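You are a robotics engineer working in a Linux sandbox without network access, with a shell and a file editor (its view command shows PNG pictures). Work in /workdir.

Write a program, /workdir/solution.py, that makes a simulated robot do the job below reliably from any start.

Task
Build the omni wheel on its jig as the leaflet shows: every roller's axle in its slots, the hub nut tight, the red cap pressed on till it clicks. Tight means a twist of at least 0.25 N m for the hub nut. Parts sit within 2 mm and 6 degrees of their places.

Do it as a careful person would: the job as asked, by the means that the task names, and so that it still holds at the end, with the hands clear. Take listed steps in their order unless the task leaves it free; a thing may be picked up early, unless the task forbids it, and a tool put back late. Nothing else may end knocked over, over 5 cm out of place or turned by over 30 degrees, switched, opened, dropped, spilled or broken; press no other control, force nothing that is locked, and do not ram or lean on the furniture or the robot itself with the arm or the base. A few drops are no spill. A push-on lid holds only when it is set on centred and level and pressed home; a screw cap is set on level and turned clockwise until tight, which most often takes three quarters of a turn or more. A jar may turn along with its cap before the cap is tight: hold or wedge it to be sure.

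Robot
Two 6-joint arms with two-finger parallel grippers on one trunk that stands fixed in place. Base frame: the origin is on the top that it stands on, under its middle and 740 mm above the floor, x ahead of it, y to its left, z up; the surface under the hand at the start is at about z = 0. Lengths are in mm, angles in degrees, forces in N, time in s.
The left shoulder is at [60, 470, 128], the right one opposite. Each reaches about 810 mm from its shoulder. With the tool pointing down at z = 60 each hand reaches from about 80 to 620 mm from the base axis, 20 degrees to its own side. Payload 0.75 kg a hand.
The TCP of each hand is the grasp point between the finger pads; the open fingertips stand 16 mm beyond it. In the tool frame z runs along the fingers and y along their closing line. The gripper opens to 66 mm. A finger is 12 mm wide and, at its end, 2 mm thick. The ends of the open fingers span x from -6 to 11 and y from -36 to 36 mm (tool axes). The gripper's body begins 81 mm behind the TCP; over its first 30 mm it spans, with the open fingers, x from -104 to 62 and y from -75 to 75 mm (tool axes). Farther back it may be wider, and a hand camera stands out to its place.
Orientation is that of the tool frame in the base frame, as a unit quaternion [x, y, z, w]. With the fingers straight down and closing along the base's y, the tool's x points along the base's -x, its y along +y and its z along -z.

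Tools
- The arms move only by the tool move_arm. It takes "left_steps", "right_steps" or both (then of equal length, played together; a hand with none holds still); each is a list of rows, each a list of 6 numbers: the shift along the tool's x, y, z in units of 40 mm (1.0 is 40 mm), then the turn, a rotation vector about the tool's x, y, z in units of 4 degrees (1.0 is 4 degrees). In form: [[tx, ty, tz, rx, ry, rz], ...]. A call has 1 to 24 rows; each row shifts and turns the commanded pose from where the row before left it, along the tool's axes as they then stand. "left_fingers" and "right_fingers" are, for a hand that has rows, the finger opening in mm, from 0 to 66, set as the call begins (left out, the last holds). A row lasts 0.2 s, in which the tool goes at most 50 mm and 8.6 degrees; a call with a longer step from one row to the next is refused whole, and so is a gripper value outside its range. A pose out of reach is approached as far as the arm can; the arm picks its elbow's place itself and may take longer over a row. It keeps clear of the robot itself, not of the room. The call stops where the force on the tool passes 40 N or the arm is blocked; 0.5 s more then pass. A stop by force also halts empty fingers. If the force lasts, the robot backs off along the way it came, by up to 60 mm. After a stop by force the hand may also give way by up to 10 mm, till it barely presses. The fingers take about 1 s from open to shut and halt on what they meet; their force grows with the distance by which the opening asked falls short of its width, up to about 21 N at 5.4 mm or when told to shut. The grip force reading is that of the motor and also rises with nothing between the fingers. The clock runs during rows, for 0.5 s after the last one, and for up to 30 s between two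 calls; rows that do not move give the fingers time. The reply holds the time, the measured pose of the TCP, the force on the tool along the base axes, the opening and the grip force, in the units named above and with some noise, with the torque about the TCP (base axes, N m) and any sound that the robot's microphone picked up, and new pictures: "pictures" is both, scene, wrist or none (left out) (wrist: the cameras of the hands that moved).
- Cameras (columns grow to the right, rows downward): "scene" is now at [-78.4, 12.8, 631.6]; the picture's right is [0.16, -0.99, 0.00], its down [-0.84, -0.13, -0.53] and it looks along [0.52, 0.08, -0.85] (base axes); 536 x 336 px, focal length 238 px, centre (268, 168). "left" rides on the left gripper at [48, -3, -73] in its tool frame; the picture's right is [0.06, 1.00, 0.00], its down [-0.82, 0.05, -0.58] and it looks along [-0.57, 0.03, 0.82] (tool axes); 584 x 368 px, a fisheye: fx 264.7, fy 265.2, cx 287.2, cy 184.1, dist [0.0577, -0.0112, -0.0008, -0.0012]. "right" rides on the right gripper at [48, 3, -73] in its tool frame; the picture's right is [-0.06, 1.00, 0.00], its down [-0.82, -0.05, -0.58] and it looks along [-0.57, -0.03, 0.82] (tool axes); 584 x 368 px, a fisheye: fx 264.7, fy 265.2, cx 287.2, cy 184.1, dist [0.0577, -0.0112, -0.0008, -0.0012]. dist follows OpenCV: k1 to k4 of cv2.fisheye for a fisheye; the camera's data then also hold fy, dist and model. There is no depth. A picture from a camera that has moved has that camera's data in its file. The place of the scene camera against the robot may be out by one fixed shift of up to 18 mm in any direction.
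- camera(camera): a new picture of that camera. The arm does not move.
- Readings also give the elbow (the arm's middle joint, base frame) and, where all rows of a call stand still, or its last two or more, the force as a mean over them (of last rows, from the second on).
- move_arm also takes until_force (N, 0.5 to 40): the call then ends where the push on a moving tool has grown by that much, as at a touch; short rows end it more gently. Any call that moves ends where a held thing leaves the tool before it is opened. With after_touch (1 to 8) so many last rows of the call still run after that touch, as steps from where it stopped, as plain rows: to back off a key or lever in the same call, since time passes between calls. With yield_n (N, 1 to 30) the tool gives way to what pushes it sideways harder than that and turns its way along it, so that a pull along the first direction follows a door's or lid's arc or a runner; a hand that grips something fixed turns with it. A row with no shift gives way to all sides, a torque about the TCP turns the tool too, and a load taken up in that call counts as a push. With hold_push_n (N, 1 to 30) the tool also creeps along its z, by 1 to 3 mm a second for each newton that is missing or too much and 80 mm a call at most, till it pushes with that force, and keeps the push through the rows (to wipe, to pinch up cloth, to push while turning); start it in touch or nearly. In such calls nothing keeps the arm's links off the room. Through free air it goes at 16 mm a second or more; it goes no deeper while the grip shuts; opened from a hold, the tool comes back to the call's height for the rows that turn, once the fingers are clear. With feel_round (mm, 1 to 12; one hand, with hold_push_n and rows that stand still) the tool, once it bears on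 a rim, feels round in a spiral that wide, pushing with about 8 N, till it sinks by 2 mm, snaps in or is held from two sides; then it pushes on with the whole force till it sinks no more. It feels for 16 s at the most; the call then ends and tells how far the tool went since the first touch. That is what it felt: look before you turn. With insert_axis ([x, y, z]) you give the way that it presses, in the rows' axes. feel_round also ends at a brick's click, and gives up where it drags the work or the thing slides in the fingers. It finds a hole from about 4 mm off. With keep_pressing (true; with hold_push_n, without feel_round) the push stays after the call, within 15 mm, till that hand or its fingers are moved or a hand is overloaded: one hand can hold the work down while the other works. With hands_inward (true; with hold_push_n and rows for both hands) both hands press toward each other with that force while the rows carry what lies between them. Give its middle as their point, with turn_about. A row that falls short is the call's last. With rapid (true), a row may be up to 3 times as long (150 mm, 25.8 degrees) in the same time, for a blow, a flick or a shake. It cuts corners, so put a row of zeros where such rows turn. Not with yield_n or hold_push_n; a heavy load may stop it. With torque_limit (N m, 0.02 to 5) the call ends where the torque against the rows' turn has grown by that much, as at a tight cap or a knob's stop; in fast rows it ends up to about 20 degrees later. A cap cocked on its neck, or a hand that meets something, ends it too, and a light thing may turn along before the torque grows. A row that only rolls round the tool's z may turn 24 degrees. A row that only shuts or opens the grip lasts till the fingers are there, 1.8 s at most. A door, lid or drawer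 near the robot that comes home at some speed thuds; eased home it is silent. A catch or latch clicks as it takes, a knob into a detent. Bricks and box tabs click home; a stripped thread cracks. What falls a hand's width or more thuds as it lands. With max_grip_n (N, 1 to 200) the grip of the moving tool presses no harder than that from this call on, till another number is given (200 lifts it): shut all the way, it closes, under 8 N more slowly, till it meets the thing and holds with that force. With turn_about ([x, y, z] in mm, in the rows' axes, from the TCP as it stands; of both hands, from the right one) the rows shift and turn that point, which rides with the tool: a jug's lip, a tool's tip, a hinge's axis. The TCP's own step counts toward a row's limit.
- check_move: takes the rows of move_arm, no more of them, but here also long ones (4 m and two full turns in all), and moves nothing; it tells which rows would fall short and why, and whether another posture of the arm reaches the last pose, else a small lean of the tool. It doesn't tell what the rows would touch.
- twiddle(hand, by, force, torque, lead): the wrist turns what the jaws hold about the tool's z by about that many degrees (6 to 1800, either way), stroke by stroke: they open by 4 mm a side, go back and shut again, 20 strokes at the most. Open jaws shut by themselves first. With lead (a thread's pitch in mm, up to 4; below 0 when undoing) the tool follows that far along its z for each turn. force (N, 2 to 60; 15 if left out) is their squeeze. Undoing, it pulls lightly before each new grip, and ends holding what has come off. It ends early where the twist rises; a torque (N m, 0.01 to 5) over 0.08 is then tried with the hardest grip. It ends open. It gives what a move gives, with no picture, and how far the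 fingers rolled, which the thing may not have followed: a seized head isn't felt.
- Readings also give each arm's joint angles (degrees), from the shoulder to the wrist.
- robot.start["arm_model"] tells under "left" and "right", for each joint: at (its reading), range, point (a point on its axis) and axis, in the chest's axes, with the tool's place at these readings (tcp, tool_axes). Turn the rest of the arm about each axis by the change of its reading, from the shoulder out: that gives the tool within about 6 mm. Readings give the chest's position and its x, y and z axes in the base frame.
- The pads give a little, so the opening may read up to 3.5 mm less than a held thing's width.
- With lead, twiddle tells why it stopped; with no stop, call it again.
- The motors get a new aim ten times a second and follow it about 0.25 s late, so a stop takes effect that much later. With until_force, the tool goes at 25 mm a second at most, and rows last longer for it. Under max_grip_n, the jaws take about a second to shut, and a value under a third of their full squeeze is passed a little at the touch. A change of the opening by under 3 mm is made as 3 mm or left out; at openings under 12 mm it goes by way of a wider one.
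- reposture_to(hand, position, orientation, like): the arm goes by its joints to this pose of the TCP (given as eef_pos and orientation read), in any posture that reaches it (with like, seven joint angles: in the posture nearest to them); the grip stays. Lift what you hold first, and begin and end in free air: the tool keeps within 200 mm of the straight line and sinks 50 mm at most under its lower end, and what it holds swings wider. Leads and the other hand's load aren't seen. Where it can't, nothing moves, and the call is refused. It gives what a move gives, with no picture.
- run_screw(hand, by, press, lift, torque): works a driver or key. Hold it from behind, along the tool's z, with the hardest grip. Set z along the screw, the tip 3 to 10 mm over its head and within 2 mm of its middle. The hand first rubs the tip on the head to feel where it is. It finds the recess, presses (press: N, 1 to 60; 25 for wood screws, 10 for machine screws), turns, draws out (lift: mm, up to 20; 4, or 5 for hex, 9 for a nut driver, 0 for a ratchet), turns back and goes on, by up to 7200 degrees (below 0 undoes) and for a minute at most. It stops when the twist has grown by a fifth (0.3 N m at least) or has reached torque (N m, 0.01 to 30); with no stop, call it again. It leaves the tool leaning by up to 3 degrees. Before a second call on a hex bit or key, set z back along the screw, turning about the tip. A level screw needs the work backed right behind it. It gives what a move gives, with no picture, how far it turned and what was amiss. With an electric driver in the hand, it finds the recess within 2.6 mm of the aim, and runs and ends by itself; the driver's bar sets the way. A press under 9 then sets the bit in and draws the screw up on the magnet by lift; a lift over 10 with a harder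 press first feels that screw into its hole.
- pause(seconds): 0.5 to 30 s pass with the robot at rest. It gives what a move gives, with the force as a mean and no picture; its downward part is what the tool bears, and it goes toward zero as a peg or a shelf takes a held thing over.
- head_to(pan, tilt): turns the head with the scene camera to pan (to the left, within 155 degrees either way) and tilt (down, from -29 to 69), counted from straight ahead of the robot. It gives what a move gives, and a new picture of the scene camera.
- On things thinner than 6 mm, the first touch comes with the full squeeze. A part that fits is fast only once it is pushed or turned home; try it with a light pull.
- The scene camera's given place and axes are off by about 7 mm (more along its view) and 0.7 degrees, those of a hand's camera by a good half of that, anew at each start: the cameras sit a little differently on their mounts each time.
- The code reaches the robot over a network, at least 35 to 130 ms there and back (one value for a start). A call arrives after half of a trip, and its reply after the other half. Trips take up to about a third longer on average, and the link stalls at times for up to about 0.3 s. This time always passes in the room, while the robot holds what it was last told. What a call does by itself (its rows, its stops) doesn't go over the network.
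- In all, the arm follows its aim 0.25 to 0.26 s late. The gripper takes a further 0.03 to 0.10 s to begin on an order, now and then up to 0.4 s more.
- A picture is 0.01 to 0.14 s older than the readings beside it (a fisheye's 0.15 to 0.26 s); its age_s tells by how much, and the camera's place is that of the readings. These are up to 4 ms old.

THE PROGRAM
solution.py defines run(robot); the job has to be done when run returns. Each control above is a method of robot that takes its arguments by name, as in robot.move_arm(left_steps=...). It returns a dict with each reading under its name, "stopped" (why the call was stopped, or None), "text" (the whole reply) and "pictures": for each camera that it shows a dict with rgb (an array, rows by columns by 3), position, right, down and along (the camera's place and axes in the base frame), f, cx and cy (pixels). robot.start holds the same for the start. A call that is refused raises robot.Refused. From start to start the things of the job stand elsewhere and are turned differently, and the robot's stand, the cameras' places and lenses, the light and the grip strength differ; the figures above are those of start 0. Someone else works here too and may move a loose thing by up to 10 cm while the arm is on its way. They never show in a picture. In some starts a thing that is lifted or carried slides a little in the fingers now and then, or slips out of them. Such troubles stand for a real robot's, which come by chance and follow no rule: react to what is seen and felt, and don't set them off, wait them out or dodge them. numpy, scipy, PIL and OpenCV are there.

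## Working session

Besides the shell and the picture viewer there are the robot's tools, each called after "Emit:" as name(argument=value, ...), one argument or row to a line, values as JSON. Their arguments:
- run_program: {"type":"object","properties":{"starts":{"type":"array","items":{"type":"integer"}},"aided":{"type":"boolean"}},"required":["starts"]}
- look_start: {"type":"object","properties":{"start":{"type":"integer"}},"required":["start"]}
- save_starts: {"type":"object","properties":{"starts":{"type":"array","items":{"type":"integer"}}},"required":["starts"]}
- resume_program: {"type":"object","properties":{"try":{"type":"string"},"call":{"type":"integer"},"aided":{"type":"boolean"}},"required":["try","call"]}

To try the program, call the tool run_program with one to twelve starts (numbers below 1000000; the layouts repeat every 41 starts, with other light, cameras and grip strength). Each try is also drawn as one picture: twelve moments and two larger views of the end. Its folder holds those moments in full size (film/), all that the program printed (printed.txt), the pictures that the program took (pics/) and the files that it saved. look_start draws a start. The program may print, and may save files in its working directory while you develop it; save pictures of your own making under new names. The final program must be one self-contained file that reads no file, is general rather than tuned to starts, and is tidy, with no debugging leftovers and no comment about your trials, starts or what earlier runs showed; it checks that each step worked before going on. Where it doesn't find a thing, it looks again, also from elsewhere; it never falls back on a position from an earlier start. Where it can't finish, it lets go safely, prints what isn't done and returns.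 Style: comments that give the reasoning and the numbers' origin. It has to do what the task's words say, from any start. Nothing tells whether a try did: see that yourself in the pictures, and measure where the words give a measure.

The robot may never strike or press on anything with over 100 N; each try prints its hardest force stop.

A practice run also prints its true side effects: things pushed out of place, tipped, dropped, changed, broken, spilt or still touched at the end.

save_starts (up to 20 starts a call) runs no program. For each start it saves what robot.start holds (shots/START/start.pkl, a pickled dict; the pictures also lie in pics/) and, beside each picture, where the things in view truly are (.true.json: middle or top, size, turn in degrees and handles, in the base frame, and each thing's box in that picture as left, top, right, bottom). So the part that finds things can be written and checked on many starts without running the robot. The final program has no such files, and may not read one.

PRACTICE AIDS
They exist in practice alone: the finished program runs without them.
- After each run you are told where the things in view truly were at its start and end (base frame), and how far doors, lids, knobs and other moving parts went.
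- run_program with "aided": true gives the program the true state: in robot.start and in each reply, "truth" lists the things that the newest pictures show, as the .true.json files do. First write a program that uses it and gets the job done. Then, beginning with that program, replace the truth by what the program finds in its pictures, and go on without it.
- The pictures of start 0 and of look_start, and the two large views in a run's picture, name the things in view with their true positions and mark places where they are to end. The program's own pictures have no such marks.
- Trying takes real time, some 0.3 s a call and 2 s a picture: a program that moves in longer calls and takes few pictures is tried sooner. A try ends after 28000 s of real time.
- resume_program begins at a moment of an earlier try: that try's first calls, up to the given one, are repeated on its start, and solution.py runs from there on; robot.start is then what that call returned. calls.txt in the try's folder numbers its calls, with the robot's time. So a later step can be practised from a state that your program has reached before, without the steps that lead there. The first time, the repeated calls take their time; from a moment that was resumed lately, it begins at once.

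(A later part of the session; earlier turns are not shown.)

```bash
cd /workdir && cat src/s3_arm.py src/s4_see.py
```

```text
# ---------------------------------------------------------------------------------------------
# The arms
# ---------------------------------------------------------------------------------------------

SIDES = ('left', 'right')
OPEN = 66.


class Calibration:
    """A Kalman filter for what the readings don't tell.

    For each arm: six joint offsets, the sag of three joints under their load, and the camera's
    error on its mount (six numbers). Then the hub's x, y and heading, which both arms see.
    """

    def __init__(self):
        arm = [1, 1, 1, 2, 2, 2] + [.5, .5, 1] + [3, 3, 4, .3, .3, .3]      # the task's error figures
        self.state = np.zeros(33)
        self.spread = np.diag(np.array(2 * arm + [30, 30, 10]) ** 2.)

    def of(self, side):
        return self.state[15 * SIDES.index(side):][:15]

    @property
    def hub(self):
        return pose(*self.state[30:32], rz=self.state[32])

    def learn(self, misfit, noise):
        """Take in a measurement: misfit() is zero, give or take noise, at the true state."""
        before = self.state.copy()
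        for _ in range(2):
            here, value = self.state.copy(), misfit()
            J = np.zeros((len(value), len(here)))
            for k, step in enumerate(np.eye(len(here)) * .01):
                self.state = here + step
                J[:, k] = (misfit() - value) * 100
            value = value + J @ (before - here)
            weight = np.linalg.inv(J @ self.spread @ J.T + noise)
            if value @ weight @ value > 60:     # far beyond chance for six numbers: a false fit
                self.state = before
                return False
            gain = self.spread @ J.T @ weight
            self.state = before - gain @ value
        self.spread = self.spread - gain @ J @ self.spread
        return True

    def loosen(self):
        """After a touch: the hub has 3 degrees of play on its jig, and the joints shift a little."""
        self.spread += np.diag(np.array(2 * ([.04] * 6 + [0] * 9) + [.2, .2, 2]) ** 2)


class Arm:
    """One arm. Poses here are those where the tool truly is, as far as the calibration knows.

    Its joints q are: waist, the upper arm's lean from upright, the elbow's bend, forearm roll,
    wrist bend, wrist roll.
    """

    # The joints' ranges in arm_model, less a margin; the elbow stays well short of straight.
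    LOWEST = np.array([-170, -85, 22, -120, 12, -170])
    HIGHEST = np.array([170, 78, 160, 120, 122, 170])
    # How far off a joint comes to rest after a small move, as measured.
    SCATTER = np.array([.07, .2, .25, .1, .13, .15])

    def __init__(self, robot, side, calibration):
        self.robot, self.side, self.calibration = robot, side, calibration
        model = robot.start['arm_model'][side]
        shoulder, elbow, wrist = np.array(model['point'])[[1, 3, 5]]
        self.shoulder = shoulder + robot.start['chest position']
        self.links = np.linalg.norm([elbow - shoulder, wrist - elbow, model['tcp'] - wrist], axis=1)
        self.clicked = False                    # whether a click has been heard
        self.note(robot.start)
        self.mount = inv(self.forward(self.q)) @ Picture(robot.start['pictures'][side]).given
        self.aim = self.q.copy()                # the joints of the commanded pose
        self.bias = np.zeros((2, 6))            # what has been learnt on top of play()
        self.lately = np.zeros((2, 6))          # and on top of that, from the last moves at this spot
        self.lost = False                       # whether a stop has left the commanded pose unknown
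        self.load = None                        # the thing in the fingers
        self.held = None                        # its pose in the tool's frame
        self.grip = None                        # and how it was taken

    def forward(self, q):
        upper, fore, hand = self.links
        return (pose(*self.shoulder, rz=q[0]) @ pose(ry=q[1]) @ pose(z=upper, ry=q[2]) @ pose(z=fore, rz=q[3])
                @ pose(ry=q[4]) @ pose(z=hand, rz=q[5]))

    def inverse(self, T):
        upper, fore, hand = self.links
        w = T[:3, 3] - hand * T[:3, 2] - self.shoulder
        bend = np.arccos(np.clip((w @ w - upper ** 2 - fore ** 2) / (2 * upper * fore), -1, 1))
        lean = np.arctan2(np.hypot(*w[:2]), w[2]) - np.arctan2(fore * np.sin(bend), upper + fore * np.cos(bend))
        q = np.degrees([np.arctan2(w[1], w[0]), lean, bend])
        R = (rot((0, 0, q[0])) @ rot((0, q[1] + q[2], 0))).T @ T[:3, :3]
        return np.r_[q, np.degrees([np.arctan2(R[1, 2], R[0, 2]), np.arccos(np.clip(R[2, 2], -1, 1)),
                                    np.arctan2(R[2, 1], -R[2, 0])])]

    @staticmethod
    def loads(q):
        """The weight's leverage on shoulder, elbow and wrist; about 1 when stretched out level."""
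        upper, fore, hand = np.sin(np.radians([q[1], q[1] + q[2], q[1] + q[2] + q[4]]))
        return np.array([(upper + fore) / 2, fore, hand])

    def offsets(self, q):
        numbers = self.calibration.of(self.side)
        shoulder, elbow, wrist = numbers[6:9] * self.loads(q)
        return numbers[:6] + (0, shoulder, elbow, 0, wrist, 0)

    def tool_at(self, q):
        return self.forward(q + self.offsets(q))

    def joints_for(self, T):
        q = self.inverse(T)
        return q - self.offsets(q - self.offsets(q))

    @property
    def tool(self):
        return self.tool_at(self.q)

    @property
    def camera(self):
        """The camera's pose in the tool's frame."""
        return self.mount @ pose(*self.calibration.of(self.side)[9:])

    def slack(self, T):
        """How many degrees the joints have to spare at a pose; below 0 it is out of reach."""
        q = self.joints_for(T)
        return min((q - self.LOWEST).min(), (self.HIGHEST - q).min())

    def play(self, q):
        """Command less reading, for a joint that last moved down (row 0) or up (row 1). Measured
        on slow ramps; the shoulder's friction grows with its load."""
        load = self.loads(q)[0]
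        return self.bias + [[-.15, -.35 - 2.7 * load, -.7, -.13, -.25, -.25],
                            [.15, .5 - 1.1 * load, 0., .13, .2, .25]]

    def note(self, reply):
        self.reply = reply
        self.q = self.inverse(placed(reply[self.side + '_eef_pos'],
                                     Rotation.from_quat(reply[self.side + '_orientation']).as_matrix()))
        self.opening = reply[self.side + '_grip_width']
        self.clicked |= any(sound in str(reply.get('heard')) for sound in ('snap', 'click'))
        return reply

    def send(self, aims, fingers=None, **options):
        """Command a run of joint angles, one row each, or more where a row's limits ask for it."""
        rows = []
        for aim in aims:
            step = twist(inv(self.forward(self.aim)) @ self.forward(aim))
            way = abs(aim - self.aim)
            n = way[5] / 22 if not way[:5].any() else max(np.linalg.norm(step[:3]) / 45, np.linalg.norm(step[3:]) / 8)
            for q in np.linspace(self.aim, aim, int(n) + 2)[1:]:
                step = twist(inv(self.forward(self.aim)) @ self.forward(q))
                rows.append((step / (40, 40, 40, 4, 4, 4)).round(7).tolist())
                self.aim = q
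        if fingers is not None:
            options[self.side + '_fingers'] = float(fingers)
        for first in range(0, len(rows), 24):
            options[self.side + '_steps'] = rows[first:first + 24]
            if self.note(self.robot.move_arm(**options))['stopped']:
                self.lost = True
                self.aim = self.q + self.play(self.q).mean(0)
                raise Trouble(f"the {self.side} arm was stopped: {self.reply['stopped']}")
        return self.reply

    def follow(self, path, free=True, **options):
        """Go through a run of joint angles. Each joint is commanded beyond its goal by the play
        that its friction takes up in the direction it is going. A joint left so creeps on; so in
        free air the command at last goes back into the middle of the play."""
        start, lead, aims = self.q, self.aim - self.q, []
        if abs(path[-1] - start).max() > 3:
            self.lately *= 0
        for before, q in zip([start, *path], path):
            down, up = self.play(q) + self.lately
            lead = np.where(q > before + 1e-4, up, np.where(q < before - 1e-4, down, lead))
            aims.append(q + lead)
        if free:
            aims += [aims[-1], q + self.play(q).mean(0)]
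        self.send(aims, **options)
        if free:
            for k, miss in enumerate(np.clip(q - self.q, -.5, .5)):
                rising = int(q[k] > before[k])
                if (q[k] - start[k]) * (q[k] - before[k]) > 1e-8:
                    self.lately[rising, k] += .6 * miss
                    if abs(q[k] - start[k]) > .3:
                        self.bias[rising, k] += .1 * miss
                        self.bias[:, k] += .07 * miss
                elif q[k] == start[k] and abs(miss) > .1:       # it slid by itself: its play lies elsewhere
                    self.bias[:, k] += .4 * miss
        return self.reply

    def glide(self, goal, pace=6., **options):
        """Move straight to a pose at pace mm a row, slowing down at the end."""
        start = self.tool
        shift, turn = goal[:3, 3] - start[:3, 3], rotvec(goal[:3, :3] @ start[:3, :3].T)
        n = int(np.ceil(max(np.linalg.norm(shift) / pace, np.linalg.norm(turn) / min(pace, 5), 1)))
        shares = np.r_[np.arange(1, n) / n, 1 - .3 / n, 1]
        return self.follow([self.joints_for(placed(start[:3, 3] + s * shift, rot(s * turn) @ start[:3, :3]))
                            for s in shares], **options)

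    def correction(self, goal, allowed, point):
        """The joint move that should leave the least error at a point of the tool, and the error
        now; errors count in units of allowed (x, y, z and turns, base axes). A joint that moves
        comes to rest a little off, so it is used only where it does more good than harm."""
        def error(q):
            T = self.tool_at(q)
            return np.r_[apply(goal, point) - apply(T, point), rotvec(goal[:3, :3] @ T[:3, :3].T)] / allowed

        now = error(self.q)
        J = np.array([now - error(self.q + step) for step in np.eye(6) * .01]).T * 100
        harm = ((J * self.SCATTER) ** 2).sum(0)
        best, least = np.zeros(6), now @ now
        for choice in range(1, 64):
            used = (choice >> np.arange(6) & 1).astype(bool)
            move = np.linalg.solve(J[:, used].T @ J[:, used] + .02 * np.eye(used.sum()), J[:, used].T @ now)
            left = ((now - J[:, used] @ move) ** 2).sum() + harm[used].sum()
            if left < least:
                best, least = np.zeros(6), left
                best[used] = move
        return best, now

    def settle(self, goal, allowed, point=FINGERTIP, tries=6):
        """Work the error of a point of the tool down to what is allowed."""
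        for _ in range(tries):
            move, error = self.correction(goal, np.array(allowed, float), point)
            if abs(error).max() < 1 or not move.any():
                break
            self.follow([self.q + move])

    def lever(self, point):
        """How far a point of the tool sinks for a degree of the shoulder."""
        return np.radians(np.hypot(*(apply(self.tool, point) - self.shoulder)[:2]))

    def swung(self, T, height, point=FINGERTIP):
        """A pose as it is when the shoulder alone has raised a point of it by height."""
        q = self.joints_for(T)
        q[1] -= height / np.radians(np.hypot(*(apply(T, point) - self.shoulder)[:2]))
        return self.tool_at(q)

    def sink(self, z, point=FINGERTIP):
        """Lower a point of the tool to a height by the shoulder alone. The other joints stay
        stuck in their friction meanwhile, so it does not wander sideways."""
        left, stuck = apply(self.tool, point)[2] - z, 0
        for n in range(4):
            if left < .8 or stuck == 2:
                break
            way = max(left - 1.5, left / 2) if n == 0 else left     # the first move may overshoot
            shares = np.linspace(0, 1, int(way / 2) + 2)[1:]
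            self.follow([self.q + (0, s * way / self.lever(point), 0, 0, 0, 0) for s in shares])
            before, left = left, apply(self.tool, point)[2] - z
            stuck += before - left < way / 3
        return left

    def relax(self):
        """Stop pressing on whatever the hand touches."""
        self.send([self.q + self.play(self.q).mean(0)])

    def roll(self, angle):
        """Turn the hand about its own axis; gives the twist that it then feels, in N m."""
        return abs(self.send([self.aim + (0, 0, 0, 0, 0, angle)])[self.side + '_wrist_torque'][2])

    def resync(self):
        """In free air: give the robot a commanded pose that is known again."""
        T = self.forward(self.aim)
        self.note(self.robot.reposture_to(hand=self.side, position=T[:3, 3].tolist(),
                                          orientation=Rotation.from_matrix(T[:3, :3]).as_quat().tolist()))
        self.lost = False

    def set_fingers(self, opening, **options):
        return self.send([self.aim], opening, **options)

    def look(self):
        """A picture from the hand's camera, with the fingers marked as in the way."""
        data = self.robot.camera(camera=self.side)['pictures'][self.side]
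        picture = Picture(data, self.tool @ self.camera)
        picture.blockers.append((jaws(self.opening), self.tool, 1.))
        return picture

    def learn_from(self, picture, fit, expected, which=range(6)):
        """Calibrate on a thing whose true pose is expected(), in those of its six numbers that count."""
        seen, which = inv(picture.camera) @ fit.pose, list(which)
        noise = fit.spread + np.diag([.4, .4, .4, .15, .15, .15]) ** 2      # what the arm model leaves over
        known = self.calibration.learn(lambda: twist(inv(expected()) @ self.tool @ self.camera @ seen)[which],
                                       noise[np.ix_(which, which)])
        picture.move_to(self.tool @ self.camera)
        fit.pose = picture.camera @ seen
        return known

    def find_fingers(self):
        """Calibrate the camera's place on its mount, from the open fingers over the table."""
        picture, shape, tool = self.look(), jaws(self.opening), self.tool
        picture.blockers.clear()
        fits = [picture.fit(shape, picture.slide(shape, pose(*depth * picture.camera[:3, 2]) @ tool, 20),
                            (4, 4, 4, .7, .7, .7), prior=tool) for depth in range(-9, 10, 3)]

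        def merit(fit):
            """A finger's hollow has edges too, but only the true ones have the bright table beside them."""
            beside = [(x, m * (self.opening / 2 - 2), 16) for x in (0, 4, 8) for m in (1, -1)]
            return fit.score + picture.colours(apply(fit.pose, beside)).mean(1).min() / 500

        best = max(fits, key=merit)
        return best.score > .6 and self.learn_from(picture, best, lambda: self.tool)


# ---------------------------------------------------------------------------------------------
# Finding things
# ---------------------------------------------------------------------------------------------

AREA = (-90, 680), (-640, 640)      # x and y of the table, as far as a hand can pick from it
CELL = 2.                           # mm a pixel, in the views from above

# How a kind looks. rest: its origin's height when it lies on the table; plane: the height of the
# outline that is searched for; turns: those to try; face: points on its upper faces; colour: the
# measured ranges, widened, of brightness against the table, red over green and blue over green;
# doubt: how far a fit may move it; least: the score that true fits reach and false ones don't.
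Looks = namedtuple('Looks', 'rest plane turns face colour doubt least')
ARMS = np.r_[polar(32, FIVE + 36), polar(54, FIVE + 36)]
LOOKS = dict(
    leaflet=Looks(0, 0, (), None, None, (12, 12, 3, 1, 1, 3), .7),
    hub=Looks(0, HUB_TOP, range(0, 72, 6), level(-ARMS, HUB_TOP),
              ((0, 1), (.8, 1.2), (.8, 1.3)), (10, 10, 8, 2, 2, 8), .65),
    rack=Looks(0, 20, range(0, 180, 3), np.array([(x, y, 20) for x in range(-112, 113, 25) for y in (-27, 27)]),
               ((.7, 9), (.85, 1.2), (.8, 1.2)), (8, 8, 3, 1, 1, 3), .7),
    middle=Looks(0, 27, range(0, 72, 6), level(ARMS, 27), ((.4, 2), (1.2, 9), (0, .9)), (6, 6, 3, 2, 2, 8), .65),
    cover=Looks(0, 8, range(0, 72, 6), level(ARMS, 8), ((.3, 2), (0, .9), (1.3, 9)), (6, 6, 3, 2, 2, 8), .65),
    nut=Looks(0, 12, [0], polar(12, range(0, 360, 45), 12),
              ((.65, 9), (.88, 1.15), (.8, 1.2)), (6, 6, 3, 2, 2, .01), .75),
    roller=Looks(12.5, 12.5, range(0, 180, 15), np.array([(x, y, 8) for x in (-12, -4, 4, 12) for y in (-3, 3)]),
                 ((0, .72), (.8, 1.2), (.8, 1.2)), (6, 6, 3, .01, 4, 12), .72),
    cap=Looks(0, 11, [0], polar(3, range(0, 360, 90), 13), ((.3, 2), (1.6, 9), (.72, 1.3)), (6, 6, 3, 2, 2, .01), .55))


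def coloured(picture, kind, T, blockers=()):
    """Whether a thing at T would be in view and have its kind's colour."""
    face = apply(T, LOOKS[kind].face)
    around = level(T[:3, 3] + polar(SHAPES[kind].radius + 12, range(0, 360, 15)), 0)
    red, green, blue = colour = np.median(picture.colours(face), 0)
    seen = colour.mean() / np.percentile(picture.colours(around).mean(1), 80), red / green, blue / green
    return (all(low < value < high for value, (low, high) in zip(seen, LOOKS[kind].colour))
            and picture.shows(face, blockers).mean() > .35)


@cache
def templates(kind):
    """A kind's outline from straight above, as a grain kernel for each of its turns."""
    shape, looks, eye = SHAPES[kind], LOOKS[kind], np.array([0, 0, 5000.])
    edges = shape.edges(eye)
    edges = edges[(abs(edges[:, 2] + looks.rest - looks.plane) < 3) & (abs(edges[:, 5]) < .5)]
    edges = edges[~shape.hides(edges[:, :3], eye)]
    half = int(np.hypot(edges[:, 0], edges[:, 1]).max() / CELL) + 1
    kernels = np.zeros((len(looks.turns), 2 * half + 1, 2 * half + 1, 2), np.float32)
    for kernel, turn in zip(kernels, looks.turns):
        u, v = np.round(apply(pose(rz=turn), edges[:, :3])[:, :2].T / CELL).astype(int) + half
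        np.add.at(kernel, (v, u), doubled(apply(pose(rz=turn + 90), edges[:, 3:])[:, :2]) / len(edges))
    return kernels


def candidates(picture, kind, most, blockers=(), base=0.):
    """The poses, on a level at height base, at which the view from above looks most like a kind."""
    looks, eye = LOOKS[kind], picture.camera[:3, 3]
    span = 1.4 * (eye[2] - base)                # beyond 55 degrees from straight down it is too skewed
    xs, ys = (np.arange(max(low, at - span), min(high, at + span), CELL) for (low, high), at in zip(AREA, eye))
    points = np.stack(np.broadcast_arrays(xs, ys[:, None], base + looks.plane), -1)
    view = cv2.remap(picture.linear, picture.pixels(points).astype(np.float32), None, cv2.INTER_LINEAR)
    coarse = points[1::3, 1::3]
    shown = picture.shows(coarse.reshape(-1, 3)).reshape(coarse.shape[:2]).astype(np.float32)
    grain = grain_of(view) * cv2.resize(shown, view.shape[1::-1])[..., None]
    match = np.array([sum(cv2.filter2D(grain[..., k], -1, kernel[..., k], borderType=cv2.BORDER_CONSTANT)
                          for k in (0, 1)) for kernel in templates(kind)])
    best = match.max(0)
    rows, columns = np.nonzero((best == cv2.dilate(best, np.ones((7, 7)))) & (best > .2))
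    peaks = sorted(zip(rows, columns), key=lambda peak: -best[peak])[:400]
    poses = (pose(xs[u], ys[v], base + looks.rest, rz=looks.turns[match[:, v, u].argmax()]) for v, u in peaks)
    return list(islice((T for T in poses if coloured(picture, kind, T, blockers)), most))


def grounded(picture, T, z):
    """A pose moved along the line of sight to height z, and set level."""
    eye, sight = picture.camera[:3, 3], T[:3, 3] - picture.camera[:3, 3]
    return pose(*eye + sight * (z - eye[2]) / sight[2], rz=heading(T))


def recognise(picture, kind, seeds, blockers=(), **options):
    """The true fits of a kind that come from these first guesses, the best first."""
    looks = LOOKS[kind]
    fits = [picture.fit(SHAPES[kind], T, looks.doubt, blockers=blockers, **options) for T in seeds]
    return sorted((fit for fit in fits if fit.score > looks.least and fit.count > 50
                   and (looks.colour is None or coloured(picture, kind, fit.pose, blockers))), key=lambda f: -f.score)


def find_hub(picture):
    """The hub repeats every 72 degrees; its jig tells these turns apart."""
    return recognise(picture, 'hub', [T @ pose(rz=turn) for T in candidates(picture, 'hub', 3) for turn in FIVE])


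def find_leaflet(picture):
    """It stands at the table's far side, facing the robot."""
    guesses = (pose(x, y, rz=turn) for x in range(380, 600, 50) for y in range(-200, 201, 80) for turn in (-8, 8))
    seeds = [grounded(picture, picture.slide(SHAPES['leaflet'], T, 24), 0) for T in guesses]
    return recognise(picture, 'leaflet', seeds, widths=(8, 6, 4, 2.5, 1.5, 1, .8))


class Thing:
    def __init__(self, kind, T):
        self.kind, self.shape, self.pose = kind, SHAPES[kind], T
        self.failures = 0


class Table:
    """Where things stand: the robot's own stand, the wheel as far as it is built, and the rest."""

    def __init__(self, calibration, shoulders):
        self.calibration, self.stand = calibration, stand_shape(shoulders)
        self.things = []                        # in the base frame
        self.built = []                         # in the hub's frame

    def of(self, *kinds):
        return [thing for thing in self.things if thing.kind in kinds]

    def wheel(self, without=None):
        """Only the hub and the plates give it edges: the jig and the small parts have play."""
        shape = Shape().add(HUB, pose()).add(JIG, pose(), edges=False)
        for part in self.built:
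            if part is not without:
                shape.add(part.shape, part.pose, edges=part.kind in ('middle', 'cover'))
        return shape

    def obstacles(self, things):
        return [(self.stand, pose()), (self.wheel(), self.calibration.hub)] + [(t.shape, t.pose) for t in things]

    def blockers(self, thing_kind):
        """What may hide a kind. The leaflet is grown the most, for it has pictures of all the parts."""
        large = [kind for kind in ('leaflet', 'rack', 'middle', 'cover') if kind != thing_kind]
        return [(shape, T, 12 if shape is SHAPES['leaflet'] else 0) for shape, T in self.obstacles(self.of(*large))]

    def merge(self, kind, fits):
        """Take in the fits of one picture, and give the things that they are of."""
        seen = []
        spacing = max(24, SHAPES[kind].radius)  # no two of a kind lie closer than this
        for fit in fits:
            same = [thing for thing in self.of(kind) if apart(thing.pose, fit.pose) < spacing]
            if not same:
                same = [Thing(kind, fit.pose)]
                self.things += same
            if not any(thing in seen for thing in same):
                thing = min(same, key=lambda thing: apart(thing.pose, fit.pose))
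                turns = dict(roller=(0, 180), rack=(0, 180), middle=FIVE, cover=FIVE).get(kind, [0])
                turn = min(turns, key=lambda t: abs(wrap(heading(fit.pose) + t - heading(thing.pose))))
                thing.pose = fit.pose @ pose(rz=turn)
                seen.append(thing)
        return seen

    def spot(self, picture, kinds):
        """Bring the table up to date from a hand's picture. Of the parts, only these kinds are loose."""
        for kind in ('leaflet', 'rack', 'middle', 'cover', 'nut', 'roller', 'cap'):     # the large hide the small
            looks, blockers = LOOKS[kind], self.blockers(kind)
            seeds = [picture.slide(thing.shape, thing.pose, 12, blockers) for thing in self.of(kind)]
            seeds = [T if T[2, 3] > 30 else grounded(picture, T, looks.rest) for T in seeds]
            if kind in kinds:
                seeds += candidates(picture, kind, 16 if kind == 'roller' else 3, blockers)
            fits = recognise(picture, kind, seeds, blockers)
            # A thing at the picture's rim shows too little to be placed by it.
            seen = self.merge(kind, [fit for fit in fits if np.sqrt(fit.spread[:2, :2].trace()) < 5])
            for thing in self.of(kind):
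                if (kind in kinds and thing not in seen and apart(thing.pose, picture.camera) < picture.camera[2, 3]
                        and picture.shows(apply(thing.pose, looks.face), blockers).all()):
                    self.things.remove(thing)
```

```bash
cd /workdir && cat src/s5_plan.py hook.py dbg.py dev.py g8.py
```

```text
# ---------------------------------------------------------------------------------------------
# Planning grasps and ways
# ---------------------------------------------------------------------------------------------

class Room:
    """Obstacles, made ready for many tests."""

    def __init__(self, obstacles, floor):
        self.floor = floor                      # the height of the surface under the hand
        self.items = [(shape, inv(T), apply(T, shape.skin)) for shape, T in obstacles]
        self.low = np.array([skin.min(0) for _, _, skin in self.items])
        self.high = np.array([skin.max(0) for _, _, skin in self.items])

    def gap(self, shape, T, limit):
        """How far a shape keeps from all obstacles, or limit if it keeps farther."""
        corners = apply(T, shape.corners)
        low, high = corners.min(0) - limit, corners.max(0) + limit
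        for k in np.flatnonzero((self.low < high).all(1) & (self.high > low).all(1)):
            other, back, skin = self.items[k]
            near = skin[((skin > low) & (skin < high)).all(1)]
            limit = min(other.distance(apply(back, corners)).min(), shape.distance(apply(inv(T), near)).min(initial=limit))
        return limit

    def hand_gap(self, T, opening, limit):
        """The same for a hand; its body, far from the fingertips, is less sure of its place."""
        if apply(T, jaws(opening).corners)[:, 2].min() < self.floor + 1.5:
            return 0.
        return min(self.gap(jaws(opening), T, limit), self.gap(BODY, T, limit + 3) - 3)


def downward(x, y, z, yaw=0., pitch=0., roll=0.):
    """A tool pose that points down; a pitch above 0 swings the fingers toward the camera's side."""
    return pose(x, y, z, rz=yaw) @ pose(ry=180 + pitch) @ pose(rx=roll)


# held: the part's pose in the tool's frame; width: what the fingers shut on; before and after:
# their opening when they take the part and when they leave it; cost: what speaks against it.
Grip = namedtuple('Grip', 'held width before after cost')


def grip(depth, z, yaw, pitch, width, before, after, cost=0.):
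    """A grip that has the part's axis, at height z, so far behind the fingertips."""
    return Grip(pose(*FINGERTIP - (0, 0, depth)) @ inv(downward(0, 0, z, yaw, pitch)), width, before, after, cost)


PITCHES = (0, 12, -12, 24, -24)
GRIPS = dict(
    # Across the barrel; with less room, where it is tight; by the axle's ends, only to move it.
    roller=[grip(6.5, 0, 0, pitch, 25, 44, 32) for pitch in PITCHES]
    + [grip(5, 0, 0, pitch, 25, 33, 32, 1.5) for pitch in PITCHES + (36, -36)] + [grip(5, 0, 90, 0, 50, 62, 60, 3)],
    # The plates by their bosses, with the fingertips 2 mm over the arms.
    middle=[grip(0, 29.3 + abs(pitch) / 12, yaw, pitch, 39.4, 58, 52) for pitch in PITCHES for yaw in (0, 24, 48)],
    cover=[grip(0, 9.7 + abs(pitch) / 12, yaw, pitch, 52.4, OPEN, 62) for pitch in PITCHES for yaw in (0, 24, 48)],
    # These two are best held straight, for they are pushed onto the stud.
    nut=[grip(0, 3.5 + abs(pitch) / 12, 0, pitch, 38, 54, 48, abs(pitch) / 12) for pitch in PITCHES + (36, -36)],
    cap=[grip(0, 3.5 + abs(pitch) / 12, 0, pitch, 18, 32, 28, abs(pitch) / 6) for pitch in PITCHES + (36, -36)])

# The turns that leave a part looking the same.
FIVEFOLD, ROUND = [pose(rz=turn) for turn in FIVE], [pose(rz=turn) for turn in range(0, 360, 20)]
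SYMMETRIES = dict(roller=[pose(rz=flip) @ pose(rx=lean) for flip in (0, 180) for lean in (0, 9, -9, 16, -16, 28, -28)],
                  middle=FIVEFOLD, cover=FIVEFOLD, nut=ROUND, cap=ROUND)

# One way to have a part in the hand at a place: what it costs, and which of its turns it takes.
Way = namedtuple('Way', 'cost place turn')
NO_WAY = Way(np.inf, None, None)


def strain(arm, T):
    """What speaks against a tool pose: joints near their ends, a stretched arm, a leaning hand."""
    q = arm.joints_for(T)
    slack = min((q - arm.LOWEST).min(), (arm.HIGHEST - q).min())
    if slack < 4:
        return np.inf
    return .15 * max(0, 12 - slack) + .12 * max(0, 48 - q[2]) + .04 * (180 - tilt(T)) + .002 * abs(q[5] - arm.q[5])


def crowding(room, T, opening):
    """What speaks against going straight down to a tool pose: 0 with 8 mm to spare, 3 with 2 mm."""
    gap = room.hand_gap(T, opening, 8)
    if gap > 1:
        gap = min(gap, room.hand_gap(raised(T, 25), opening, 8))
    return 8 / gap - 1 if gap > 1 else np.inf


def easiest(arm, room, places, held, opening, frame=np.eye(4), bound=np.inf):
    """The best way, under bound, to have a part at one of these places (things, given in frame)."""
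    options = [(place, turn, frame @ place.pose @ turn @ inv(held)) for place in places for turn in SYMMETRIES[place.kind]]
    best = NO_WAY
    for cost, k in sorted((strain(arm, T), k) for k, (_, _, T) in enumerate(options)):
        if cost >= min(bound, best.cost):
            break
        place, turn, T = options[k]
        cost += crowding(room, T, opening)
        if cost < min(bound, best.cost):
            best = Way(cost, place, turn)
    return best


def ways_round(arm, end):
    """Runs of joint angles from where the arm is to end, the lowest and straightest first: a part
    that slips out should not fall far."""
    def lifted(q, height):
        tip = apply(arm.tool_at(q), FINGERTIP)
        return q - (0, max(0, height - tip[2]) / np.radians(np.hypot(*(tip - arm.shoulder)[:2])), 0, 0, 0, 0)

    detours = [(0, .5, .5)] + [(inward, share, roll) for inward in (50, -50, 100, -100, 160)
                               for share, roll in ((.5, .5), (.2, 0), (.8, 1))] + [(0, .5, 0), (0, .5, 1)]
    for height in (0, 70, 105, 140, 175, 220, 280):
        first, last = lifted(arm.q, height), lifted(end, height)
        for inward, share, roll in detours:
            via = first + (last - first) * ([share] * 5 + [roll])
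            via = arm.joints_for(pose(*polar(-inward, via[0])) @ arm.tool_at(via))
            path, corners = [arm.q], [arm.q, first, via, last, end]
            for a, b in zip(corners, corners[1:]):
                rows = int(np.ceil((abs(b - a) / (3.5, 3, 3.5, 6, 6, 7)).max()))    # about 150 mm a second
                path += list(np.linspace(a, b, rows + 1)[1:])
            if (via > arm.LOWEST).all() and (via < arm.HIGHEST).all():
                yield path


def route(arm, room, goal, opening):
    """A way to a tool pose that keeps 15 mm clear, or 7 if it must, and less only near its ends."""
    def gap(T):
        clear = room.hand_gap(T, opening, 15)
        return min(clear, room.gap(arm.load.shape, T @ arm.held, 15)) if arm.load else clear

    ends = [(T[:3, 3], gap(T)) for T in (arm.tool, goal)]
    for margin in (15, 7):
        for path in ways_round(arm, arm.joints_for(goal)):
            if all(gap(T) > min(margin, *(clear + np.linalg.norm(T[:3, 3] - at) * margin / 80 for at, clear in ends)) - 1.5
                   for T in map(arm.tool_at, path[::-3] + path)):
                return [*path[1:-1], path[-1] + .3 * (path[-2] - path[-1]), path[-1]]
    raise Trouble(f'the {arm.side} arm has no clear way')




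# ---- development hooks ----
import traceback, functools
OUT = open('out.txt', 'w'); SPY = [None]; NS = [0]
def P(*a): print(f'[{SPY[0].n} {SPY[0].t:.0f}s]', *a, file=OUT, flush=True)
def print(*a, **k): builtins.print(*a, **k) if k else (P('SAY', *a))
def save(pic, *items):
    NS[0] += 1; cv2.imwrite(f'd{NS[0]:03d}.jpg', draw(pic, items), [cv2.IMWRITE_JPEG_QUALITY, 80]); return f'd{NS[0]}'
KN = {'rubber roller': 'roller', 'middle plate': 'middle', 'cover plate': 'cover', 'hub nut': 'nut', 'thread cap': 'cap', 'roller rack': 'rack', 'hub plate': 'hub'}
def true_near(kind, p):
    L = [t for t in SPY[0].truth if KN.get(t['name']) == kind]
    if not L: return None
    t = min(L, key=lambda t: np.linalg.norm(np.array(t['centre']) - p)); return t['centre'], t['yaw'], t['tilt']
def hook(cls, name, after=None, before=None):
    f = getattr(cls, name)
    @functools.wraps(f)
    def g(*a, **k):
        if before: before(*a, **k)
        r = f(*a, **k)
        if after: after(r, *a, **k)
        return r
    setattr(cls, name, g)
LAST = {}
def _fit(r, pic, shape, *a, **k): LAST.setdefault('fits', []).append((shape, r))
hook(Picture, 'fit', _fit)
def _clear(*a, **k): LAST['fits'] = []; LAST['t'] = time.process_time()
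def _wheel(r, job, arm, pic, *a, **k):
    sh, f = LAST['fits'][0]
    P('   wheel', arm.side[0], round(f.score, 2), f.count, 'NONE' if r is None else twist(inv(job.hub) @ r), 'yaw', round(heading(job.hub) % 360, 1), save(pic, (sh, f.pose if r is None else r)) if r is None or SAVE else '')
hook(Job, 'see_wheel', _wheel, _clear)
def _load0(job, arm, pic): _clear(); LAST['held'] = arm.held.copy()
def _load(r, job, arm, pic):
    f = max((f for _, f in LAST['fits']), key=lambda f: f.score); d = twist(inv(LAST['held']) @ arm.held)
    P('   held', arm.opening, round(f.score, 2), f.count, d, save(pic, (arm.load.shape, f.pose)) if SAVE or f.score < .7 or abs(d).max() > 3 else '')
hook(Job, 'see_load', _load, _load0)
def _choose(r, job, things, seats):
    arm, g, way = r; T = way.place.pose @ way.turn @ inv(g.held)
    P('CHOOSE', way.place.kind, arm.side, twist(way.place.pose)[[0, 1, 2, 5]], 'grip', [x is g for x in GRIPS[way.place.kind]].index(True), 'cost', round(way.cost, 2), 'lean', round(180 - tilt(T)), 'of', len(things), 'cpu', round(time.process_time() - LAST['t'], 1))
hook(Job, 'choose', _choose, _clear)
hook(Job, 'take', lambda r, job, arm, g, way: P(' took', r, arm.opening))
hook(Job, 'tighten', None, lambda *a: P('TIGHTEN')); hook(Job, 'search', None, lambda j, k: P('SEARCH', k)); hook(Job, 'inspect', None, lambda j, a, s: P('INSPECT', s[0].kind, len(s)))
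hook(Job, 'set_down', lambda r, job, arm: P(' set down', twist(job.table.things[-1].pose)))
hook(Job, 'build_in', None, lambda job, arm, way: P(' build', twist(way.place.pose)[:3], 'cost', round(way.cost, 2), 'q', arm.joints_for(job.hub @ way.place.pose @ way.turn @ inv(arm.held))))
def _sink(r, arm, *a, **k): P('   sink left', round(r, 1), arm.reply[arm.side + '_force'])
hook(Arm, 'sink', _sink)
def _settle0(arm, *a, **k): LAST['n'] = SPY[0].n
def _settle(r, arm, goal, allowed, point=FINGERTIP, **k): P('   settle', SPY[0].n - LAST['n'], apply(arm.tool, point) - apply(goal, point), rotvec(arm.tool[:3, :3] @ goal[:3, :3].T))
hook(Arm, 'settle', _settle, _settle0)
hook(Job, 'lower', lambda r, job, arm, goal: P('   lowered', twist(inv(goal) @ arm.tool @ arm.held), arm.reply[arm.side + '_force']))
hook(Job, 'press', lambda r, job, arm, *a: P('   pressed', arm.clicked, arm.reply[arm.side + '_force'], true_near('cap', arm.tool[:3, 3])))
def _look(r, arm): LAST['pic'] = r
hook(Arm, 'look', _look)
def _measure(fits, job, arm, seats):
    for seat, f in zip(seats, fits): P('  SEAT', seat.kind, seated(f, seat), round(f.score, 2), f.count, twist(inv(seat.pose) @ f.pose), true_near(seat.kind, (job.hub @ f.pose)[:3, 3]))
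    if SAVE or not all(seated(f, s) for s, f in zip(seats, fits)): P('    ', save(LAST['pic'], *[(s.shape, job.hub @ f.pose, [(job.table.wheel(s), job.hub, .3)]) for s, f in zip(seats, fits)]))
hook(Job, 'measure', _measure)
def _roll(r, arm, angle): LAST.setdefault('tw', []).append(round(r, 2))
hook(Arm, 'roll', _roll)
def _fingers(r, arm, op):
    if LAST.get('tw') and op > 0: P('   twists', len(LAST['tw']), LAST['tw'][:3], LAST['tw'][-9:], 'q6', round(arm.q[5])); LAST['tw'] = []
hook(Arm, 'set_fingers', _fingers)
def _thing(kind, T, failures): t = Thing(kind, T); t.failures = failures; return t
Thing.__reduce__ = lambda t: (_thing, (t.kind, t.pose, t.failures))
def _step(job):
    for a in job.arms: a.reply = {k: v for k, v in a.reply.items() if k != 'pictures'}
    dump(job, f'job{SPY[0].n}.pkl')
hook(Job, 'step', None, _step); hook(Job, 'recover', None, _step)
def _spot0(tab, pic, kinds): LAST['old'] = {id(t): (t, t.pose.copy()) for t in tab.things}
def _spot(r, tab, pic, kinds):
    new = [t for t in tab.things if id(t) not in LAST['old']]; gone = [t for t, _ in LAST['old'].values() if t not in tab.things]
    if new or gone: P('   spot', *[f'+{t.kind}{t.pose[:2, 3].round()}' for t in new], *[f'-{t.kind}{t.pose[:2, 3].round()}' for t in gone], save(pic, *[(t.shape, t.pose) for t in new + gone]) if gone else '')
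hook(Table, 'spot', _spot, _spot0)
hook(Job, 'begin', lambda r, job: P('BEGUN', job.calibration.state[30:], sorted(t.kind for t in job.table.things)))
SAVE = False
RESUME = None
_run = run
def run(robot):
    SPY[0] = Spy(robot)
    try:
        if RESUME:
            job = load(RESUME); job.robot = SPY[0]; SPY[0].n = int(RESUME.split('job')[-1][:-4])
            for a in job.arms: a.robot = SPY[0]
            job.go_on()
        else: _run(SPY[0])
    except Exception: P(traceback.format_exc()); builtins.print(traceback.format_exc()[-600:])
    finally: savelog(); P('END cpu', round(time.process_time()))


# ---- development only ----
import pickle, time, builtins
np.set_printoptions(suppress=True, linewidth=200, precision=2)
LOG = []
class Spy:
    def __init__(s, robot): s.r = robot; s.start = robot.start; s.Refused = robot.Refused; s.n = 0; s.truth = robot.start.get('truth', []); s.t = 0; LOG.append(('start', {}, {k: v for k, v in robot.start.items() if k != 'pictures'}))
    def __getattr__(s, name):
        f = getattr(s.r, name)
        def g(**k):
            s.n += 1; r = f(**k); s.t = r.get('t', s.t)
            if r.get('truth'): s.truth = r['truth']
            LOG.append((name, k, {a: b for a, b in r.items() if a != 'pictures'}))
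            if r.get('stopped'): print(f'  [{s.n}] STOP', r['stopped'][:150])
            return r
        return g
def savelog(): pickle.dump(LOG, open('log.pkl', 'wb'))
def down(x, y, z, yaw=0, pitch=0, roll=0): return pose(x, y, z, rz=yaw) @ pose(ry=180) @ pose(ry=pitch) @ pose(rx=roll)
def draw(pic, items, k=2, g=.75):
    im = cv2.resize((255 * (pic.rgb[..., ::-1] / 255.) ** g).astype(np.uint8), None, fx=k, fy=k, interpolation=cv2.INTER_CUBIC)
    for j, (shape, T, *bl) in enumerate(items):
        e = pic.visible_edges(shape, T, *bl)
        if len(e):
            for u, v in pic.pixels(apply(T, e[:, :3])): cv2.circle(im, (int(((u + .5) * k - .5) * 16), int(((v + .5) * k - .5) * 16)), 10, [(0, 255, 255), (255, 0, 255), (255, 255, 0)][j % 3], -1, cv2.LINE_AA, 4)
    return np.ascontiguousarray(im[::-1, ::-1] if pic.dist is not None else im)
def jmove(a, goal, **k):
    q0, q1 = a.q, a.joints_for(goal); n = int(np.ceil(max(abs(q1 - q0).max() / 3.5, 2)))
    return a.follow([q0 + (q1 - q0) * s for s in np.r_[np.arange(1, n) / n, 1 - .3 / n, 1]], **k)
import sys, types
def _mod():
    m = types.ModuleType(__name__); m.__dict__.update(globals()); sys.modules[__name__] = m
def dump(obj, name): _mod(); pickle.dump(obj, open(name, 'wb'))
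def load(name): _mod(); return pickle.load(open(name, 'rb'))
Spy.__reduce__ = lambda s: (int, ())
import json,glob,pickle,sys
exec(open('/workdir/core.py').read())
_src=open('/workdir/dbg.py').read(); exec(_src)
from plot import grid
def loadp(f):
    d=json.load(open(f[:-4]+'.json')); d['rgb']=cv2.imread(f)[...,::-1].copy(); return d
class FakeRobot:
    def __init__(s,n): s.start=pickle.load(open(f'/workdir/shots/{n}/start.pkl','rb'))
    Refused=Exception
class U(pickle.Unpickler):
    def find_class(s,m,n):
        return globals()[n] if n in('Arm','Calibration','Shape','Picture','Fit','Job','Hand','Thing') else super().find_class(m,n)
def unp(f): return U(open(f,'rb')).load()
import lay
def survey(n):
    A,scene,views,truths=unp(glob.glob(f'/workdir/runs/02[01]_start{n}/views.pkl')[-1]); pics=[]
    for s,q,op,d in views:
        a=A[s]; T=a.tool_at(q); p=Picture(d,T@a.camera); p.blockers.append((jaws(op),T,1.2)); pics.append(p)
    tr={}
    for L in truths+[lay.truth(n)]:
        for x in L:
            if not any(k[0]==x['name'] and np.hypot(*(np.array(k[1])-x['centre'])[:2])<12 for k in tr): tr[(x['name'],tuple(x['centre']))]=x
    return A,Picture(scene),pics,list(tr.values())
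STARTS=[3,7,8,13,15,18,25,32,33]
KN={'rubber roller':'roller','middle plate':'middle','cover plate':'cover','hub nut':'nut','thread cap':'cap','roller rack':'rack','hub plate':'hub','leaflet':'leaflet'}
exec(open('dev.py').read())
import time
for n in STARTS:
    A,scene,pics,tr=survey(n); cal=A['left'].calibration
    job=Job(FakeRobot(n)); job.calibration.state[:]=cal.state
    for x in tr:
        k=KN.get(x['name'])
        if k and k not in('hub','leaflet'): job.table.things.append(Thing(k,pose(*x['centre'][:2],x['centre'][2] if k=='roller' else 0,rz=x['yaw']+(90 if k=='rack' else 0))))
    job.table.merge('leaflet',find_leaflet(scene)[:1]); out=[]; t0=time.time()
    for t in [t for t in job.table.of('nut','cap') if apart(t.pose,job.hub)<NEAR_WHEEL]:
        arm,g,way=job.choose([t],[]); out.append(f'early {t.kind} {way.cost:.1f}'); job.table.things.remove(t)
    for name,seats in job.stages:
        for _ in seats:
            free=[s for s in seats if s not in job.table.built]; th=job.table.of(seats[0].kind)
            if not th: job.table.built.append(free[0]); continue
            try: arm,g,way=job.choose(th,free)
            except Trouble as e: out.append(str(e)); job.table.built.append(free[0]); continue
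            job.table.things.remove(way.place); job.busy=arm
            w=easiest(arm,job.room(),free,g.held,g.after,job.hub,RELAY+2); job.table.built.append(w.place or free[0])
            out.append(f"{way.place.kind[0]}{arm.side[0].upper()}{[x is g for x in GRIPS[way.place.kind]].index(True)}:{way.cost:.1f}/{w.cost:.1f}")
    print(n,job.hub[:2,3].round(),' '.join(out),round(time.time()-t0))
```

Emit:
run_program(
  starts=[0,1,8],
  aided=true,
)

```text
start 0: the program ran to its end; ended at 387 s after 250 calls; force stops 0; side effects: none; picture: runs/022_start0/film.png
truly, at the start (base frame, mm): rubber roller middle [140.0, 326.0, 12.0], turned -132.0 degrees; rubber roller middle [132.0, -23.0, 12.0], turned 171.0 degrees; rubber roller middle [180.0, 188.0, 12.0], turned -50.0 degrees; rubber roller middle [126.0, 107.0, 12.0], turned 104.0 degrees; rubber roller middle [456.0, 156.0, 12.0], turned -92.0 degrees; rubber roller middle [445.0, 42.0, 12.0], turned -78.0 degrees; rubber roller middle [259.0, 2.0, 12.0], turned 170.0 degrees; rubber roller middle [386.0, -205.0, 12.0], turned 171.0 degrees; rubber roller middle [405.0, 187.0, 12.0], turned 119.0 degrees; rubber roller middle [387.0, 67.0, 12.0], turned 96.0 degrees; middle plate middle [465.0, 496.0, 18.0], turned -142.0 degrees; cover plate middle [201.0, -244.0, 9.0], turned -140.0 degrees; hub nut middle [516.0, -193.0, 6.0], turned -17.0 degrees; thread cap middle [292.0, 201.0, 7.0], turned -89.0 degrees; hub plate middle [298.0, 100.0, 66.0], turned -90.0 degrees; roller rack middle [340.0, -70.0, 10.0], turned -90.0 degrees
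truly, at the end (base frame, mm): rubber roller middle [315.0, 149.0, 44.0], turned 162.0 degrees; rubber roller middle [132.0, -23.0, 12.0], turned 171.0 degrees; rubber roller middle [259.0, 70.0, 44.0], turned -54.0 degrees; rubber roller middle [126.0, 107.0, 12.0], turned 104.0 degrees; rubber roller middle [259.0, 130.0, 44.0], turned -126.0 degrees; rubber roller middle [445.0, 42.0, 12.0], turned -78.0 degrees; rubber roller middle [317.0, 52.0, 44.0], turned -162.0 degrees; rubber roller middle [386.0, -205.0, 12.0], turned 171.0 degrees; rubber roller middle [405.0, 187.0, 12.0], turned 119.0 degrees; rubber roller middle [351.0, 100.0, 44.0], turned 90.0 degrees; middle plate middle [465.0, 496.0, 18.0], turned -142.0 degrees; cover plate middle [201.0, -244.0, 9.0], turned -140.0 degrees; hub nut middle [516.0, -193.0, 6.0], turned -17.0 degrees; thread cap middle [404.0, 361.0, 7.0], turned -51.0 degrees; roller rack middle [340.0, 270.0, 10.0], turned -90.0 degrees; hub plate middle [298.0, 100.0, 66.0], turned -90.0 degrees

start 1: the program ran to its end; ended at 711 s after 442 calls; force stops 0; side effects: none; picture: runs/022_start1/film.png
truly, at the start (base frame, mm): rubber roller middle [134.0, 135.0, 12.0], turned -8.0 degrees; rubber roller middle [353.0, 98.0, 12.0], turned -161.0 degrees; rubber roller middle [22.0, 279.0, 12.0], turned 9.0 degrees; rubber roller middle [363.0, 184.0, 12.0], turned -171.0 degrees; rubber roller middle [476.0, 435.0, 12.0], turned 104.0 degrees; rubber roller middle [227.0, -8.0, 12.0], turned 171.0 degrees; rubber roller middle [101.0, 51.0, 12.0], turned 52.0 degrees; rubber roller middle [93.0, -128.0, 12.0], turned -44.0 degrees; rubber roller middle [407.0, -222.0, 12.0], turned -178.0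 degrees; rubber roller middle [334.0, -179.0, 12.0], turned 86.0 degrees; middle plate middle [331.0, 410.0, 18.0], turned -22.0 degrees; cover plate middle [211.0, -319.0, 9.0], turned 100.0 degrees; hub nut middle [379.0, 36.0, 6.0], turned 88.0 degrees; thread cap middle [236.0, 192.0, 7.0], turned 26.0 degrees; roller rack middle [290.0, -70.0, 10.0], turned -90.0 degrees; hub plate middle [248.0, 100.0, 66.0], turned -90.0 degrees
truly, at the end (base frame, mm): rubber roller middle [263.0, 149.0, 44.0], turned -17.0 degrees; rubber roller middle [267.0, 52.0, 44.0], turned -160.0 degrees; rubber roller middle [234.0, 149.0, 71.0], turned 20.0 degrees; rubber roller middle [210.0, 69.0, 44.0], turned 128.0 degrees; rubber roller middle [207.0, 128.0, 44.0], turned 56.0 degrees; rubber roller middle [236.0, 51.0, 71.0], turned 164.0 degrees; rubber roller middle [101.0, 51.0, 12.0], turned 52.0 degrees; rubber roller middle [301.0, 102.0, 44.0], turned -88.0 degrees; rubber roller middle [292.0, 71.0, 71.0], turned -124.0 degrees; rubber roller middle [199.0, 98.0, 71.0], turned 92.0 degrees; middle plate middle [250.0, 100.0, 65.0], turned -88.0 degrees; cover plate middle [211.0, -319.0, 9.0], turned 100.0 degrees; hub nut middle [379.0, 36.0, 6.0], turned 88.0 degrees; thread cap middle [123.0, 201.0, 7.0], turned 5.0 degrees; roller rack middle [290.0, 270.0, 10.0], turned -90.0 degrees; hub plate middle [248.0, 100.0, 66.0], turned -88.0 degrees

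start 8: the program ran to its end; ended at 738 s after 464 calls; force stops 0; side effects: none; picture: runs/022_start8/film.png
truly, at the start (base frame, mm): rubber roller middle [547.0, 318.0, 12.0], turned -49.0 degrees; rubber roller middle [173.0, 298.0, 12.0], turned 69.0 degrees; rubber roller middle [272.0, 157.0, 12.0], turned -55.0 degrees; rubber roller middle [193.0, 7.0, 12.0], turned 137.0 degrees; rubber roller middle [63.0, 102.0, 12.0], turned 23.0 degrees; rubber roller middle [406.0, 80.0, 12.0], turned 108.0 degrees; rubber roller middle [116.0, 17.0, 12.0], turned -178.0 degrees; rubber roller middle [442.0, -1.0, 12.0], turned 134.0 degrees; rubber roller middle [173.0, -71.0, 12.0], turned 99.0 degrees; rubber roller middle [317.0, -179.0, 12.0], turned -152.0 degrees; middle plate middle [320.0, 363.0, 18.0], turned -92.0 degrees; cover plate middle [119.0, -285.0, 9.0], turned -113.0 degrees; hub nut middle [298.0, -46.0, 6.0], turned -104.0 degrees; thread cap middle [363.0, -35.0, 7.0], turned -131.0 degrees; hub plate middle [298.0, 50.0, 66.0], turned -90.0 degrees; roller rack middle [340.0, -120.0, 10.0], turned -90.0 degrees
truly, at the end (base frame, mm): rubber roller middle [249.0, 51.0, 71.0], turned -91.0 degrees; rubber roller middle [259.0, 80.0, 44.0], turned 53.0 degrees; rubber roller middle [317.0, 98.0, 44.0], turned -18.0 degrees; rubber roller middle [259.0, 20.0, 44.0], turned 125.0 degrees; rubber roller middle [340.0, 18.0, 71.0], turned 53.0 degrees; rubber roller middle [351.0, 49.0, 44.0], turned 89.0 degrees; rubber roller middle [284.0, 98.0, 71.0], turned -163.0 degrees; rubber roller middle [284.0, 1.0, 71.0], turned 162.0 degrees; rubber roller middle [315.0, 1.0, 44.0], turned 17.0 degrees; rubber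 roller middle [317.0, -179.0, 12.0], turned -152.0 degrees; middle plate middle [300.0, 50.0, 65.0], turned -163.0 degrees; cover plate middle [119.0, -285.0, 9.0], turned -113.0 degrees; hub nut middle [97.0, -99.0, 6.0], turned -83.0 degrees; thread cap middle [118.0, -39.0, 7.0], turned -71.0 degrees; roller rack middle [340.0, 220.0, 10.0], turned -90.0 degrees; roller rack middle [340.0, -120.0, 10.0], turned -90.0 degrees
```

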